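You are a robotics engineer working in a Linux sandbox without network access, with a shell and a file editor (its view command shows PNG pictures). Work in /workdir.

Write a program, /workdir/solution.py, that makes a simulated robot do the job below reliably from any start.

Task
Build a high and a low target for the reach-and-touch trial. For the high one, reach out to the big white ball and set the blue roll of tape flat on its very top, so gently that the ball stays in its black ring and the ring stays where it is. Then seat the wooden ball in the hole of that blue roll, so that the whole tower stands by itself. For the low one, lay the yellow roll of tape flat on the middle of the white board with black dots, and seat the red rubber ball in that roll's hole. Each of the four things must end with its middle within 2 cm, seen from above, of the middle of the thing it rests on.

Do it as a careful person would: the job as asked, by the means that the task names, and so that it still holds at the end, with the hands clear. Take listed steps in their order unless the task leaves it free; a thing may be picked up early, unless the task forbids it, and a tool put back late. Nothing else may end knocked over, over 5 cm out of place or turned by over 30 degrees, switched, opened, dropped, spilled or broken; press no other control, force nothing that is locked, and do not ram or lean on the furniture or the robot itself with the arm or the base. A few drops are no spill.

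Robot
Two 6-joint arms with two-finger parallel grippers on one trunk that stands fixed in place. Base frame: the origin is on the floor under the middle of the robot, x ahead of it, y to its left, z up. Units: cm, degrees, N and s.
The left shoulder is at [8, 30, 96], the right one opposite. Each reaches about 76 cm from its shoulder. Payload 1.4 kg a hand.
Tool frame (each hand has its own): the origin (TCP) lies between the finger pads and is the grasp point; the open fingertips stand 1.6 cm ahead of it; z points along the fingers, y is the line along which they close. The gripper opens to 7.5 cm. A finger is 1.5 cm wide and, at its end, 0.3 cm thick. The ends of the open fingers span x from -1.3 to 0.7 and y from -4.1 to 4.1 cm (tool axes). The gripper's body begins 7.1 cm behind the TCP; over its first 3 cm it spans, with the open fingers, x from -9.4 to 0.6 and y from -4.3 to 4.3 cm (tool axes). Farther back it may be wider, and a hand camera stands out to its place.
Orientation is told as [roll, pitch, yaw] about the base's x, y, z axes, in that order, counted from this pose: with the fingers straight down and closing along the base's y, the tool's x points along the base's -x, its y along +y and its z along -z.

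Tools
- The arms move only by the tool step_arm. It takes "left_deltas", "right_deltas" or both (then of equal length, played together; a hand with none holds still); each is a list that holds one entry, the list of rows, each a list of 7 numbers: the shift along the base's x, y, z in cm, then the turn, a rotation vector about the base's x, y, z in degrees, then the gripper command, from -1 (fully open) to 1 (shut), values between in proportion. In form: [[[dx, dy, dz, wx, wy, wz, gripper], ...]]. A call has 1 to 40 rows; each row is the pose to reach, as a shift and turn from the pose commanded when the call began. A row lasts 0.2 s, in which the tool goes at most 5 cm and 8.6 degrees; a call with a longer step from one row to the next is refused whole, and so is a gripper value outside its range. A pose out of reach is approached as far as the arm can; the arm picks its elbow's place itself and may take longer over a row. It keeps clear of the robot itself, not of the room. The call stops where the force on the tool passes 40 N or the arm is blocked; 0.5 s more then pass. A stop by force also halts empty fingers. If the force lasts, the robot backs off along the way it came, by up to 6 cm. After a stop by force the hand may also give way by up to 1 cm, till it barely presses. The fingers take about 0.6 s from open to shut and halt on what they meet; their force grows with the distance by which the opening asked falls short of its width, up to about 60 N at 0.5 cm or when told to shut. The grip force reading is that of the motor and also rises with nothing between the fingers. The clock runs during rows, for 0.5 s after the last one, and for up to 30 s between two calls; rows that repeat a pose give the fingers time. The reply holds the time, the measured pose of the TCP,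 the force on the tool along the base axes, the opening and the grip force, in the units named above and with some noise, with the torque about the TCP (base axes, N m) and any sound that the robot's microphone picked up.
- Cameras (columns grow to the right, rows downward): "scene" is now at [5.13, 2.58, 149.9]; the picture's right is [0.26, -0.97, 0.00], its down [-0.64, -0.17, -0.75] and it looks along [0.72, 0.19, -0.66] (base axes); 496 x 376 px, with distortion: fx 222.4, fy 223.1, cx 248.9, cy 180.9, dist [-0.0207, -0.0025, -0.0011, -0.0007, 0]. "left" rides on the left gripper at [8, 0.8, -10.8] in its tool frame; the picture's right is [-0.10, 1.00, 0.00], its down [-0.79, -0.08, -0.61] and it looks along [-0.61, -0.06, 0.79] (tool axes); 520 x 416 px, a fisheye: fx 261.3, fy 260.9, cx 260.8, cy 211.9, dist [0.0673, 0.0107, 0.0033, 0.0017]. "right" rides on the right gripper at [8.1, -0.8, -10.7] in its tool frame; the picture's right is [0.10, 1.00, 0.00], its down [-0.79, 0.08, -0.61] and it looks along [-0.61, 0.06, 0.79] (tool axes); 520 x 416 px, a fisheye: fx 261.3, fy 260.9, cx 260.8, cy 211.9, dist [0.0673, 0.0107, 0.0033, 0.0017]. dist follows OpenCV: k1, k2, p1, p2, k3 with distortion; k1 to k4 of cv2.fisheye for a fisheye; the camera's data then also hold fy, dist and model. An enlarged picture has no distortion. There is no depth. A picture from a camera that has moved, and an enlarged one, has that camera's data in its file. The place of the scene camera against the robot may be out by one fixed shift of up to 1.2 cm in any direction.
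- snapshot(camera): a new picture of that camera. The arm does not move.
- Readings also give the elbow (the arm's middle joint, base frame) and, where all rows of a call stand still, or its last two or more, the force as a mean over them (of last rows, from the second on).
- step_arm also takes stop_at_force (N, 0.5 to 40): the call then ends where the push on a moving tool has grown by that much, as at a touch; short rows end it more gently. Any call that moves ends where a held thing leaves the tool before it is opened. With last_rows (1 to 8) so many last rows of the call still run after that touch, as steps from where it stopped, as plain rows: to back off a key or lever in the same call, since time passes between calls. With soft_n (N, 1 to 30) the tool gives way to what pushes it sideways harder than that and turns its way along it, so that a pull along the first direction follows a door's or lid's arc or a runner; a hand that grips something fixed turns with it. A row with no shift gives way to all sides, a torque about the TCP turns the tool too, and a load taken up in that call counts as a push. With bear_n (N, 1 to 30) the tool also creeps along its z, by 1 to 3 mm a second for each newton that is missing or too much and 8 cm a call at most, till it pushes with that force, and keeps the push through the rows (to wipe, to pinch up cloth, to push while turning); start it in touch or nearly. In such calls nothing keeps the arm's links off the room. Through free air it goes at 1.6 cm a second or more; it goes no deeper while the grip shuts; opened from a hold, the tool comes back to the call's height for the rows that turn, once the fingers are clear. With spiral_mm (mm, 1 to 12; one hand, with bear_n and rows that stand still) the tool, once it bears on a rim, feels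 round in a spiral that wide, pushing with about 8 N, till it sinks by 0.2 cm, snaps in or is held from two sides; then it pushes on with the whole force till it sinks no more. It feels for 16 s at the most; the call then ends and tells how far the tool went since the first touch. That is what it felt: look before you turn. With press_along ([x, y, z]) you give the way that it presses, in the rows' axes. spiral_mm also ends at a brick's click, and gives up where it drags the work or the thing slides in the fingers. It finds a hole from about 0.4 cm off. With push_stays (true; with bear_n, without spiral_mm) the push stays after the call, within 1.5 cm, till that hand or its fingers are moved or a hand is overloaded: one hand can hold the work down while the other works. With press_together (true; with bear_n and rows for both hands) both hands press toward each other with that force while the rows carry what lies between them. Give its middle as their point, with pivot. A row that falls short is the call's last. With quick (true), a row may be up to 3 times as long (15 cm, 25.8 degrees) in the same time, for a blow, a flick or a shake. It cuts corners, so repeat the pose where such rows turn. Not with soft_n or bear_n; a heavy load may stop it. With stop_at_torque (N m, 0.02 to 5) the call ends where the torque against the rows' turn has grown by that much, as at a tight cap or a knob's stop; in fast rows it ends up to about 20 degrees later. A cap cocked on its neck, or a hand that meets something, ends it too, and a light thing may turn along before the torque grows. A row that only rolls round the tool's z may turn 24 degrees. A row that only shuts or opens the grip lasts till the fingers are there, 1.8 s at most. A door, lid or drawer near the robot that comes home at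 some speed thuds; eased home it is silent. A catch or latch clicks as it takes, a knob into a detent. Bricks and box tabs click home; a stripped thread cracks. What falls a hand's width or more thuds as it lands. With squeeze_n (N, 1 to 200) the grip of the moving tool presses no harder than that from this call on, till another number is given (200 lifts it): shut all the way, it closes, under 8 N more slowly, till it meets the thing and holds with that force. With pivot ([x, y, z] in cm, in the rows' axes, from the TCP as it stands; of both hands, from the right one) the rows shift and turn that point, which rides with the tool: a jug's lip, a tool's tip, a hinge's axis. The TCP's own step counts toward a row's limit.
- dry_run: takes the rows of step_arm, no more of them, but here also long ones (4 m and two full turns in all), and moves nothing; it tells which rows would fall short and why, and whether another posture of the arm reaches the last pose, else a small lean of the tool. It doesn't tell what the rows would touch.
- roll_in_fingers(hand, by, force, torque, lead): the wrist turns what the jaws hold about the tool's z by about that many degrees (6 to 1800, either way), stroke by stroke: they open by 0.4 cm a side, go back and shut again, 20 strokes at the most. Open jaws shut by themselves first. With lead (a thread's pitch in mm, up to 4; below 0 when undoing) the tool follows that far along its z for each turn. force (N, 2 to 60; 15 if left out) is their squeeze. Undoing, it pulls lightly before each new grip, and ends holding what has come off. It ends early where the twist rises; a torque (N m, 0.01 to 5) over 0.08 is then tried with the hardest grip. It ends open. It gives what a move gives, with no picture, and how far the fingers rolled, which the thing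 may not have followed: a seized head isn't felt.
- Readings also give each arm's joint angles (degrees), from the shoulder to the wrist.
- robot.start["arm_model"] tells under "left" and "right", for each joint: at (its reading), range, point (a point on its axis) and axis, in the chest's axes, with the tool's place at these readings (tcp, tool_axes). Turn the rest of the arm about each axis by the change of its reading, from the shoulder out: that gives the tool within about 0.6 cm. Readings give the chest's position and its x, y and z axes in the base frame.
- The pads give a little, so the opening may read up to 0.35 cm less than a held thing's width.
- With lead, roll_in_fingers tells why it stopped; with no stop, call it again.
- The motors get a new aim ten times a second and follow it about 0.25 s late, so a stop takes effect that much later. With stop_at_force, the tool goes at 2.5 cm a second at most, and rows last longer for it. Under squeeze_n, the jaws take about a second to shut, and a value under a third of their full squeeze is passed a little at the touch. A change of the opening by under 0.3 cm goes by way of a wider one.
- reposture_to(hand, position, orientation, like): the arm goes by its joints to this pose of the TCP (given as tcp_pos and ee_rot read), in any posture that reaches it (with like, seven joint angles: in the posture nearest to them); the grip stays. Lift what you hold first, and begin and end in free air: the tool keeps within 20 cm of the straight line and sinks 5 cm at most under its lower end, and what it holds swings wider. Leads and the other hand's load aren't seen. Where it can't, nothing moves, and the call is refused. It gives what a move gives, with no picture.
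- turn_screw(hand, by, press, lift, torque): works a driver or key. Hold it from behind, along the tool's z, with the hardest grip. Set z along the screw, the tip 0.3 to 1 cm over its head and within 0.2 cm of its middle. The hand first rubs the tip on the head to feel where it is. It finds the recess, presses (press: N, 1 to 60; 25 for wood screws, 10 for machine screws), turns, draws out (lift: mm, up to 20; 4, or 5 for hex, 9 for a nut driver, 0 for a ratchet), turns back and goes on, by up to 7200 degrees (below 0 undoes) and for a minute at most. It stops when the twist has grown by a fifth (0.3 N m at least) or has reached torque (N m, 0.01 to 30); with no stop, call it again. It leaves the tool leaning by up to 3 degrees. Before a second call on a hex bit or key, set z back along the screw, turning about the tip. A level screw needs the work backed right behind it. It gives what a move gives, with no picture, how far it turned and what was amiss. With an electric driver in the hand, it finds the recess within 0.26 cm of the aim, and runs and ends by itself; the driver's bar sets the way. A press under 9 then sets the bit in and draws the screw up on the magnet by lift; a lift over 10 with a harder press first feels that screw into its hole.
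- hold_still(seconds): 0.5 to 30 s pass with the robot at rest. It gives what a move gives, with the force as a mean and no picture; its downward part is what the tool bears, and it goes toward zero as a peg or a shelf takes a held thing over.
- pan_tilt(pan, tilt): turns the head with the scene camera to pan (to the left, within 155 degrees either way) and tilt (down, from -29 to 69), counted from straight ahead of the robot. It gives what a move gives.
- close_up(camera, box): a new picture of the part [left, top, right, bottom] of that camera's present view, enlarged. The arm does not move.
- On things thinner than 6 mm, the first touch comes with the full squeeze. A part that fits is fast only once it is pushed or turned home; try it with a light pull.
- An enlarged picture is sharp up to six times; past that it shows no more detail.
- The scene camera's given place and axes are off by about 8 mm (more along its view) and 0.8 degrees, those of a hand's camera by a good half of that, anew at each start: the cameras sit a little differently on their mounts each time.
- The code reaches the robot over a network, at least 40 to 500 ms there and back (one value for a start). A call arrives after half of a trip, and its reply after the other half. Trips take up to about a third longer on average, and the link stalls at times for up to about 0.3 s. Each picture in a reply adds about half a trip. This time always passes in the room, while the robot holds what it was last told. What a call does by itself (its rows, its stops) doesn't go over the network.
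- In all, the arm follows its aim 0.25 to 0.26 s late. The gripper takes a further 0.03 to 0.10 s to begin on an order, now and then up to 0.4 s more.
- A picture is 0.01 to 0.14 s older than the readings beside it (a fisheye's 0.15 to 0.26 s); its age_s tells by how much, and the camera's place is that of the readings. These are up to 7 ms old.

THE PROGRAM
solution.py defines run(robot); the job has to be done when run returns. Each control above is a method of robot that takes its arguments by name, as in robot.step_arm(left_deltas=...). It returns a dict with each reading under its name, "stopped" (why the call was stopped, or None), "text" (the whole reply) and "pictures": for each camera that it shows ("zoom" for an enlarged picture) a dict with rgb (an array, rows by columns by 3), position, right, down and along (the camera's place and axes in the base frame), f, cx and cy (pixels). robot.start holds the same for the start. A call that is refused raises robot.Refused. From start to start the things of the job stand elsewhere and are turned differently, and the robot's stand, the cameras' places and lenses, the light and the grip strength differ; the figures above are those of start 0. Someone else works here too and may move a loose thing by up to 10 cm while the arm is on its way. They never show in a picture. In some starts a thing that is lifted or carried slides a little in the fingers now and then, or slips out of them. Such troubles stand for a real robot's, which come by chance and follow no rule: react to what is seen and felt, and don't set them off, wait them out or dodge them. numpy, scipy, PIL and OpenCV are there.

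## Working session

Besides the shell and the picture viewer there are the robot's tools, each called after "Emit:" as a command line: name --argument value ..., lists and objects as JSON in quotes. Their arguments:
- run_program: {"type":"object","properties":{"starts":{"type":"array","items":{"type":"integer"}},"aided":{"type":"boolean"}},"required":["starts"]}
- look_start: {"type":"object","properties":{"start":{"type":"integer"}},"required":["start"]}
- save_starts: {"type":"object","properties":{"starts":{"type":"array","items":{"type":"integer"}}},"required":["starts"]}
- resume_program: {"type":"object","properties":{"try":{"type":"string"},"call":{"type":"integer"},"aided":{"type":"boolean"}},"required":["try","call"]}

Start 0 reads:
t: 0.0
left_tcp_pos: [39.83, 30.04, 88.47]
left_ee_rot: [0.2, -0.3, -0.3]
left_wrist_force: [-0.6, -1.1, 0.4]
left_torque: [0.0, 0.0, 0.01]
left_grip_width: 7.5
left_finger_force: 0.1
left_joint angles: [0.1, 26.8, 0.0, 93.2, 59.7, 90.2, -0.2]
left_elbow: [19.9, 29.99, 119.59]
right_tcp_pos: [39.74, -30.11, 88.41]
right_ee_rot: [0.2, -0.1, 0.0]
right_wrist_force: [0.3, -0.9, 0.1]
right_torque: [0.02, -0.01, 0.0]
right_grip_width: 7.5
right_finger_force: 0.1
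right_joint angles: [-0.2, 26.8, 0.0, 93.3, 59.8, 89.8, -0.3]
right_elbow: [19.9, -30.1, 119.61]
chest position: [-0.0, -0.0, 96.0]
chest axes: [[1.0, 0.0, 0.0], [0.0, 1.0, 0.0], [0.0, 0.0, 1.0]]
head pan, tilt: [14.9, 41.6]
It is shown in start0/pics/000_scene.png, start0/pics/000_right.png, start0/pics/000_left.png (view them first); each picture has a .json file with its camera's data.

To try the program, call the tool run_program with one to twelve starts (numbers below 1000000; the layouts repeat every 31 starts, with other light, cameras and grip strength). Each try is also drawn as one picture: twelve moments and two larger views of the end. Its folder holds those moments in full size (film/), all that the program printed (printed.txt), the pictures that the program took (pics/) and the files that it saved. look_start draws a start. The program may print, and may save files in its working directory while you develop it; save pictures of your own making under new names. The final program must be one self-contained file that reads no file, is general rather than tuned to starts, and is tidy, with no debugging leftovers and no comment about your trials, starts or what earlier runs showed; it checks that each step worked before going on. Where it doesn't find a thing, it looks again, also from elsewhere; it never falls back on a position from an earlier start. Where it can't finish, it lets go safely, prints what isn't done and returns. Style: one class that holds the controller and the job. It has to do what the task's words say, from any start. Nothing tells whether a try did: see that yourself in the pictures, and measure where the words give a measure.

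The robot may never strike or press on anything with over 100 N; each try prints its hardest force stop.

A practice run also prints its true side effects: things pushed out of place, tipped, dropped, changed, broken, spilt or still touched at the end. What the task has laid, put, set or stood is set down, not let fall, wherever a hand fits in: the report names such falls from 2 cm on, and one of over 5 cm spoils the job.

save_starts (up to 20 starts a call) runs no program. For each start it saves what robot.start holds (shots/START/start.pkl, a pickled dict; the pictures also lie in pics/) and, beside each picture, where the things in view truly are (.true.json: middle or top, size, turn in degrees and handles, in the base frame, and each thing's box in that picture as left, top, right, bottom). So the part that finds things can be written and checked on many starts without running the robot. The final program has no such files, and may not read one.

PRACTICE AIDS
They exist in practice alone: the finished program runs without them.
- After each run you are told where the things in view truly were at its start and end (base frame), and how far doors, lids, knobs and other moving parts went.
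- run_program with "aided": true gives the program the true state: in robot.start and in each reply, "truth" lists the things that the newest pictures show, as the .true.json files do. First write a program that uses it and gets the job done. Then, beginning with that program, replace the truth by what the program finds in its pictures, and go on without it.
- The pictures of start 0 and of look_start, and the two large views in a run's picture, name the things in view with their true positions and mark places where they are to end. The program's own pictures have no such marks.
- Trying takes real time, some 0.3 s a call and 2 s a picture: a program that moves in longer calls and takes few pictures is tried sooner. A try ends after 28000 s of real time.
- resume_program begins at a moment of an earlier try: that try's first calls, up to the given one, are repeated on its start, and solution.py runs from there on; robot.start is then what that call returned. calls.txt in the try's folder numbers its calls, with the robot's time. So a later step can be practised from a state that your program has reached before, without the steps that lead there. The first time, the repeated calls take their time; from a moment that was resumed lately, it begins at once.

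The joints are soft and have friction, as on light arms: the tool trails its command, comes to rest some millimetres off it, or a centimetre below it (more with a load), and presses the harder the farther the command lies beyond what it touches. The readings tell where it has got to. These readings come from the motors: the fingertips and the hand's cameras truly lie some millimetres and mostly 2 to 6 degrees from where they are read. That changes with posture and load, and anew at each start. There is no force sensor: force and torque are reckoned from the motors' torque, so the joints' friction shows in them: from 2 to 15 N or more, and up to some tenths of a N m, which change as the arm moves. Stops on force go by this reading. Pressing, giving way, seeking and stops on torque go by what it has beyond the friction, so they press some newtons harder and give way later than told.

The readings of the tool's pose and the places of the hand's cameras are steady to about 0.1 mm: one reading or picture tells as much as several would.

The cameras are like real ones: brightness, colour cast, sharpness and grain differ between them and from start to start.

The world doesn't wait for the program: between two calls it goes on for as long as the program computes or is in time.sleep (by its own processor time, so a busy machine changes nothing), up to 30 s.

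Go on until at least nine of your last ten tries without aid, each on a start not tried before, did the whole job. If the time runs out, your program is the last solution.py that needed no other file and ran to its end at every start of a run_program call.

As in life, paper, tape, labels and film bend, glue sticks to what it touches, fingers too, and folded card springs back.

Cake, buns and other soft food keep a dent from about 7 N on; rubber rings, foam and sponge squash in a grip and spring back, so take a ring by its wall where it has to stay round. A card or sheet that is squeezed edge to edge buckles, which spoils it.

```bash
cd /workdir; ls -laR . | head -50; for f in start0/pics/*.json; do echo $f; cat $f; echo; done; nproc; free -g; python3 -c "import cv2, numpy, scipy; print(cv2.__version__, numpy.__version__, scipy.__version__)"; python3 --version; pip list 2>/dev/null
```

```text
.:
total 16
drwxr-xr-x  4 agent agent 4096 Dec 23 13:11 .
drwxr-xr-x 22 root  root  4096 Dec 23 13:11 ..
drwxr-xr-x  2 agent agent 4096 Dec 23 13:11 pics
drwxr-xr-x  3 agent agent 4096 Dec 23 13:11 start0

./pics:
total 8
drwxr-xr-x 2 agent agent 4096 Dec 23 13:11 .
drwxr-xr-x 4 agent agent 4096 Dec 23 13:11 ..

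./start0:
total 12
drwxr-xr-x 3 agent agent 4096 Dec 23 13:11 .
drwxr-xr-x 4 agent agent 4096 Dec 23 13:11 ..
drwxr-xr-x 2 agent agent 4096 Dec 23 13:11 pics

./start0/pics:
total 860
drwxr-xr-x 2 agent agent   4096 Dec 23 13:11 .
drwxr-xr-x 3 agent agent   4096 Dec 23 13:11 ..
-rw-r--r-- 1 agent agent    269 Jan  1  1970 000_left.json
-rw-r--r-- 1 agent agent 272236 Jan  1  1970 000_left.png
-rw-r--r-- 1 agent agent    270 Jan  1  1970 000_right.json
-rw-r--r-- 1 agent agent 296684 Jan  1  1970 000_right.png
-rw-r--r-- 1 agent agent    273 Jan  1  1970 000_scene.json
-rw-r--r-- 1 agent agent 283059 Jan  1  1970 000_scene.png
start0/pics/000_left.json
{"position": [31.73, 30.83, 99.28], "right": [0.1041, 0.9945, 0.0059], "down": [0.783, -0.0857, 0.6161], "along": [0.6133, -0.0595, -0.7877], "f": 261.3, "cx": 260.8, "cy": 211.9, "fy": 260.9, "dist": [0.0673, 0.0107, 0.0033, 0.0017], "model": "fisheye", "age_s": 0.16}
start0/pics/000_right.json
{"position": [31.71, -30.95, 99.07], "right": [-0.097, 0.9953, 0.0038], "down": [0.7862, 0.0742, 0.6135], "along": [0.6103, 0.0625, -0.7898], "f": 261.3, "cx": 260.8, "cy": 211.9, "fy": 260.9, "dist": [0.0673, 0.0107, 0.0033, 0.0017], "model": "fisheye", "age_s": 0.182}
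start0/pics/000_scene.json
{"position": [5.13, 2.58, 149.9], "right": [0.257, -0.9664, 0.0], "down": [-0.6418, -0.1707, -0.7476], "along": [0.7225, 0.1922, -0.6641], "f": 222.4, "cx": 248.9, "cy": 180.9, "fy": 223.1, "dist": [-0.0207, -0.0025, -0.0011, -0.0007, 0], "model": "radial", "age_s": 0.091}
2
               total        used        free      shared  buff/cache   available
Mem:               3           0           3           0           0           3
Swap:              0           0           0
4.12.0 2.3.5 1.16.1
Python 3.13.15
```

View /workdir/start0/pics/000_scene.png

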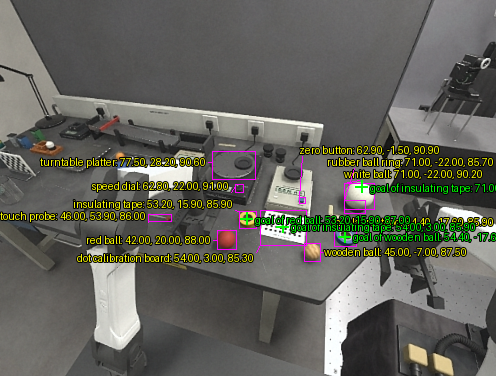

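View /workdir/start0/pics/000_right.png

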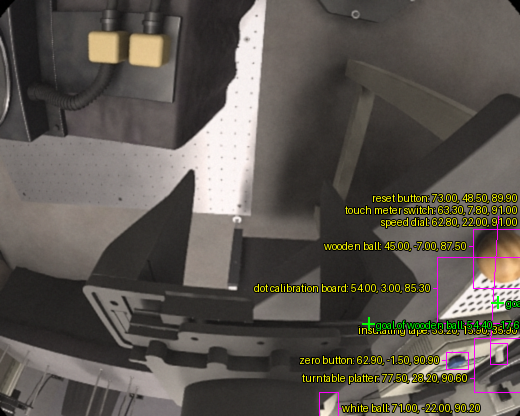

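View /workdir/start0/pics/000_left.png

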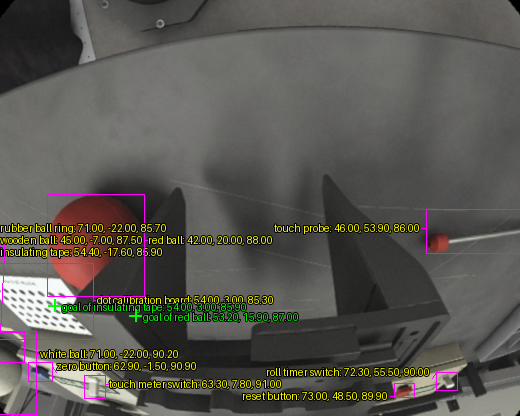

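Emit:
save_starts --starts '[0,1,2,3,4,5,6,7,8,9,10,11,12,13,14,15,16,17,18,19]'

```text
shots/0: start.pkl, pics/000_scene.true.json, pics/000_right.true.json, pics/000_left.true.json
shots/1: start.pkl, pics/000_scene.true.json, pics/000_right.true.json, pics/000_left.true.json
shots/2: start.pkl, pics/000_scene.true.json, pics/000_right.true.json, pics/000_left.true.json
shots/3: start.pkl, pics/000_scene.true.json, pics/000_right.true.json, pics/000_left.true.json
shots/4: start.pkl, pics/000_scene.true.json, pics/000_right.true.json, pics/000_left.true.json
shots/5: start.pkl, pics/000_scene.true.json, pics/000_right.true.json, pics/000_left.true.json
shots/6: start.pkl, pics/000_scene.true.json, pics/000_right.true.json, pics/000_left.true.json
shots/7: start.pkl, pics/000_scene.true.json, pics/000_right.true.json, pics/000_left.true.json
shots/8: start.pkl, pics/000_scene.true.json, pics/000_right.true.json, pics/000_left.true.json
shots/9: start.pkl, pics/000_scene.true.json, pics/000_right.true.json, pics/000_left.true.json
shots/10: start.pkl, pics/000_scene.true.json, pics/000_right.true.json, pics/000_left.true.json
shots/11: start.pkl, pics/000_scene.true.json, pics/000_right.true.json, pics/000_left.true.json
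shots/12: start.pkl, pics/000_scene.true.json, pics/000_right.true.json, pics/000_left.true.json
shots/13: start.pkl, pics/000_scene.true.json, pics/000_right.true.json, pics/000_left.true.json
shots/14: start.pkl, pics/000_scene.true.json, pics/000_right.true.json, pics/000_left.true.json
shots/15: start.pkl, pics/000_scene.true.json, pics/000_right.true.json, pics/000_left.true.json
shots/16: start.pkl, pics/000_scene.true.json, pics/000_right.true.json, pics/000_left.true.json
shots/17: start.pkl, pics/000_scene.true.json, pics/000_right.true.json, pics/000_left.true.json
shots/18: start.pkl, pics/000_scene.true.json, pics/000_right.true.json, pics/000_left.true.json
shots/19: start.pkl, pics/000_scene.true.json, pics/000_right.true.json, pics/000_left.true.json
```

Emit:
save_starts --starts '[20,21,22,23,24,25,26,27,28,29,30]'

```text
shots/20: start.pkl, pics/000_scene.true.json, pics/000_right.true.json, pics/000_left.true.json
shots/21: start.pkl, pics/000_scene.true.json, pics/000_right.true.json, pics/000_left.true.json
shots/22: start.pkl, pics/000_scene.true.json, pics/000_right.true.json, pics/000_left.true.json
shots/23: start.pkl, pics/000_scene.true.json, pics/000_right.true.json, pics/000_left.true.json
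shots/24: start.pkl, pics/000_scene.true.json, pics/000_right.true.json, pics/000_left.true.json
shots/25: start.pkl, pics/000_scene.true.json, pics/000_right.true.json, pics/000_left.true.json
shots/26: start.pkl, pics/000_scene.true.json, pics/000_right.true.json, pics/000_left.true.json
shots/27: start.pkl, pics/000_scene.true.json, pics/000_right.true.json, pics/000_left.true.json
shots/28: start.pkl, pics/000_scene.true.json, pics/000_right.true.json, pics/000_left.true.json
shots/29: start.pkl, pics/000_scene.true.json, pics/000_right.true.json, pics/000_left.true.json
shots/30: start.pkl, pics/000_scene.true.json, pics/000_right.true.json, pics/000_left.true.json
```

```bash
cd /workdir; ls -R shots/0; cat shots/0/pics/000_scene.true.json; echo; python3 -c "
import pickle
d=pickle.load(open('shots/0/start.pkl','rb'))
for k,v in d.items():
    if k=='pictures':
        for c,p in v.items():
            print(c,{a:(b if a!='rgb' else (b.shape,b.dtype)) for a,b in p.items()})
    else: print(k,repr(v))
"
```

```text
shots/0:
pics
start.pkl

shots/0/pics:
000_left.json
000_left.png
000_left.true.json
000_right.json
000_right.png
000_right.true.json
000_scene.json
000_scene.png
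000_scene.true.json
{"time_s": 0.0, "things": [{"name": "insulating tape", "centre": [54.4, -17.6, 85.9], "size": [6.2, 6.2, 1.9], "yaw": -99.0, "tilt": 0, "foot_top_z": [85.0, 86.9], "box": [334, 228, 356, 246]}, {"name": "white ball", "centre": [71.0, -22.0, 90.2], "size": [10.0, 10.0, 10.0], "yaw": -90.0, "tilt": 0, "foot_top_z": [85.2, 95.2], "box": [344, 183, 374, 209]}, {"name": "wooden ball", "centre": [45.0, -7.0, 87.5], "size": [5.0, 5.0, 5.0], "yaw": -90.0, "tilt": 0, "foot_top_z": [85.0, 90.0], "box": [304, 243, 320, 261]}, {"name": "insulating tape", "centre": [53.2, 15.9, 85.9], "size": [6.2, 6.2, 1.9], "yaw": -22.0, "tilt": 0, "foot_top_z": [85.0, 86.9], "box": [239, 211, 256, 228]}, {"name": "dot calibration board", "centre": [54.0, 3.0, 85.3], "size": [15.0, 0.6, 11.0], "yaw": -90.0, "tilt": 90, "foot_top_z": [85.0, 85.6], "box": [260, 210, 306, 245]}, {"name": "red ball", "centre": [42.0, 20.0, 88.0], "size": [6.0, 6.0, 6.0], "yaw": -90.0, "tilt": 0, "foot_top_z": [85.0, 91.0], "box": [217, 230, 236, 249]}, {"name": "speed dial", "centre": [62.8, 22.0, 91.0], "handles": [[62.8, 22.0, 91.4]], "moves": "turns", "axis": [0.0, 0.0, -1.0], "pivot": [62.8, 22.0, 89.6], "now": -50.0, "shut_open": [-50.0, 50.0], "box": [235, 184, 243, 192]}, {"name": "touch probe", "centre": [46.0, 53.9, 86.0], "size": [22.2, 2.4, 2.1], "yaw": -90.0, "tilt": 0, "foot_top_z": [85.0, 87.1], "box": [148, 214, 171, 221]}, {"name": "touch meter switch", "centre": [63.3, 7.8, 91.0], "handles": [[63.5, 7.8, 91.6]], "moves": "turns", "axis": [0.0, 1.0, 0.0], "pivot": [62.8, 7.8, 90.0], "now": 25.0, "shut_open": [-25.0, 25.0]}, {"name": "rubber ball ring", "centre": [71.0, -22.0, 85.7], "size": [7.9, 7.9, 1.4], "yaw": -90.0, "tilt": 0, "foot_top_z": [85.0, 86.4], "box": [344, 200, 365, 213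]}, {"name": "zero button", "centre": [62.9, -1.5, 90.9], "handles": [[62.9, -1.5, 91.3]], "moves": "slides", "axis": [0.0, 0.0, -1.0], "now": -0.0, "shut_open": [0.0, 0.4], "box": [299, 197, 305, 203]}, {"name": "turntable platter", "centre": [77.5, 28.2, 90.6], "moves": "turns", "axis": [0.0, 0.0, 1.0], "pivot": [77.5, 29.0, 89.5], "now": 0.0, "shut_open": [0.0, 360.0], "box": [212, 151, 255, 179]}, {"name": "reset button", "centre": [73.0, 48.5, 89.9], "handles": [[73.0, 48.5, 90.3]], "moves": "slides", "axis": [0.0, 0.0, -1.0], "now": -0.0, "shut_open": [0.0, 0.4]}, {"name": "roll timer switch", "centre": [72.3, 55.5, 90.0], "handles": [[72.1, 55.5, 90.6]], "moves": "turns", "axis": [0.0, 1.0, 0.0], "pivot": [72.8, 55.5, 89.0], "now": -25.0, "shut_open": [-25.0, 25.0]}]}
stopped None
text 't: 0.0\nleft_tcp_pos: [39.83, 30.04, 88.47]\nleft_ee_rot: [0.2, -0.3, -0.3]\nleft_wrist_force: [-0.6, -1.1, 0.4]\nleft_torque: [0.0, 0.0, 0.01]\nleft_grip_width: 7.5\nleft_finger_force: 0.1\nleft_joint angles: [0.1, 26.8, 0.0, 93.2, 59.7, 90.2, -0.2]\nleft_elbow: [19.9, 29.99, 119.59]\nright_tcp_pos: [39.74, -30.11, 88.41]\nright_ee_rot: [0.2, -0.1, 0.0]\nright_wrist_force: [0.3, -0.9, 0.1]\nright_torque: [0.02, -0.01, 0.0]\nright_grip_width: 7.5\nright_finger_force: 0.1\nright_joint angles: [-0.2, 26.8, 0.0, 93.3, 59.8, 89.8, -0.3]\nright_elbow: [19.9, -30.1, 119.61]\nchest position: [-0.0, -0.0, 96.0]\nchest axes: [[1.0, 0.0, 0.0], [0.0, 1.0, 0.0], [0.0, 0.0, 1.0]]\nhead pan, tilt: [14.9, 41.6]'
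t 0.0
left_tcp_pos [39.83, 30.04, 88.47]
left_ee_rot [0.2, -0.3, -0.3]
left_wrist_force [-0.6, -1.1, 0.4]
left_torque [0.0, 0.0, 0.01]
left_grip_width 7.5
left_finger_force 0.1
left_joint angles [0.1, 26.8, 0.0, 93.2, 59.7, 90.2, -0.2]
left_elbow [19.9, 29.99, 119.59]
right_tcp_pos [39.74, -30.11, 88.41]
right_ee_rot [0.2, -0.1, 0.0]
right_wrist_force [0.3, -0.9, 0.1]
right_torque [0.02, -0.01, 0.0]
right_grip_width 7.5
right_finger_force 0.1
right_joint angles [-0.2, 26.8, 0.0, 93.3, 59.8, 89.8, -0.3]
right_elbow [19.9, -30.1, 119.61]
chest position [-0.0, -0.0, 96.0]
chest axes [[1.0, 0.0, 0.0], [0.0, 1.0, 0.0], [0.0, 0.0, 1.0]]
head pan, tilt [14.9, 41.6]
scene {'position': array([  5.13,   2.58, 149.9 ]), 'right': array([ 0.257 , -0.9664,  0.    ]), 'down': array([-0.6418, -0.1707, -0.7476]), 'along': array([ 0.7225,  0.1922, -0.6641]), 'f': 222.4, 'cx': 248.9, 'cy': 180.9, 'fy': 223.1, 'dist': array([-0.0207, -0.0025, -0.0011, -0.0007,  0.    ]), 'model': 'radial', 'age_s': 0.091, 'rgb': ((376, 496, 3), dtype('uint8'))}
right {'position': array([ 31.71, -30.95,  99.07]), 'right': array([-0.097 ,  0.9953,  0.0038]), 'down': array([0.7862, 0.0742, 0.6135]), 'along': array([ 0.6103,  0.0625, -0.7898]), 'f': 261.3, 'cx': 260.8, 'cy': 211.9, 'fy': 260.9, 'dist': array([0.0673, 0.0107, 0.0033, 0.0017]), 'model': 'fisheye', 'age_s': 0.182, 'rgb': ((416, 520, 3), dtype('uint8'))}
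left {'position': array([31.73, 30.83, 99.28]), 'right': array([0.1041, 0.9945, 0.0059]), 'down': array([ 0.783 , -0.0857,  0.6161]), 'along': array([ 0.6133, -0.0595, -0.7877]), 'f': 261.3, 'cx': 260.8, 'cy': 211.9, 'fy': 260.9, 'dist': array([0.0673, 0.0107, 0.0033, 0.0017]), 'model': 'fisheye', 'age_s': 0.16, 'rgb': ((416, 520, 3), dtype('uint8'))}
arm_model {'left': {'at': [0.09, 26.76, 0.0, 93.23, 59.71, 90.22, -0.25], 'range': [[-148.0, 173.0], [-88.0, 118.0], [0.0, 0.0], [2.0, 175.0], [-88.0, 88.0], [2.0, 178.0], [-118.0, 118.0]], 'point': [[6.0, 30.0, -4.09], [8.0, 29.99, 0.0], [8.0, 29.99, 0.0], [19.89, 29.98, 23.57], [44.11, 29.94, 16.52], [48.09, 29.94, 9.14], [44.16, 29.96, 5.59]], 'axis': [[0.0, 0.0, -1.0], [0.0015, 1.0, 0.0], [0.0, 0.0, 0.0], [0.0015, 1.0, 0.0], [0.0015, 1.0, 0.0], [1.0, -0.0015, 0.0051], [-0.0051, -0.0039, 1.0]], 'slides': [False, False, False, False, False, False, False], 'tcp': [39.83, 30.03, -7.53], 'tool_axes': [[-1.0, 0.0059, -0.0051], [0.0059, 1.0, 0.0039], [0.0051, 0.0039, -1.0]]}, 'right': {'at': [-0.23, 26.8, 0.0, 93.32, 59.82, 89.85, -0.27], 'range': [[-148.0, 173.0], [-88.0, 118.0], [0.0, 0.0], [2.0, 175.0], [-88.0, 88.0], [2.0, 178.0], [-118.0, 118.0]], 'point': [[6.0, -30.0, -4.09], [8.0, -30.01, 0.0], [8.0, -30.01, 0.0], [19.9, -30.05, 23.56], [44.11, -30.15, 16.46], [48.06, -30.17, 9.06], [44.12, -30.15, 5.53]], 'axis': [[0.0, 0.0, 1.0], [0.0041, 1.0, 0.0], [0.0, 0.0, 0.0], [0.0041, 1.0, 0.0], [0.0041, 1.0, 0.0], [-1.0, 0.0041, -0.0011], [0.0011, 0.0027, -1.0]], 'slides': [False, False, False, False, False, False, False], 'tcp': [39.73, -30.11, -7.58], 'tool_axes': [[-1.0, -0.0007, -0.0011], [-0.0007, 1.0, 0.0027], [0.0011, 0.0027, -1.0]]}}
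```

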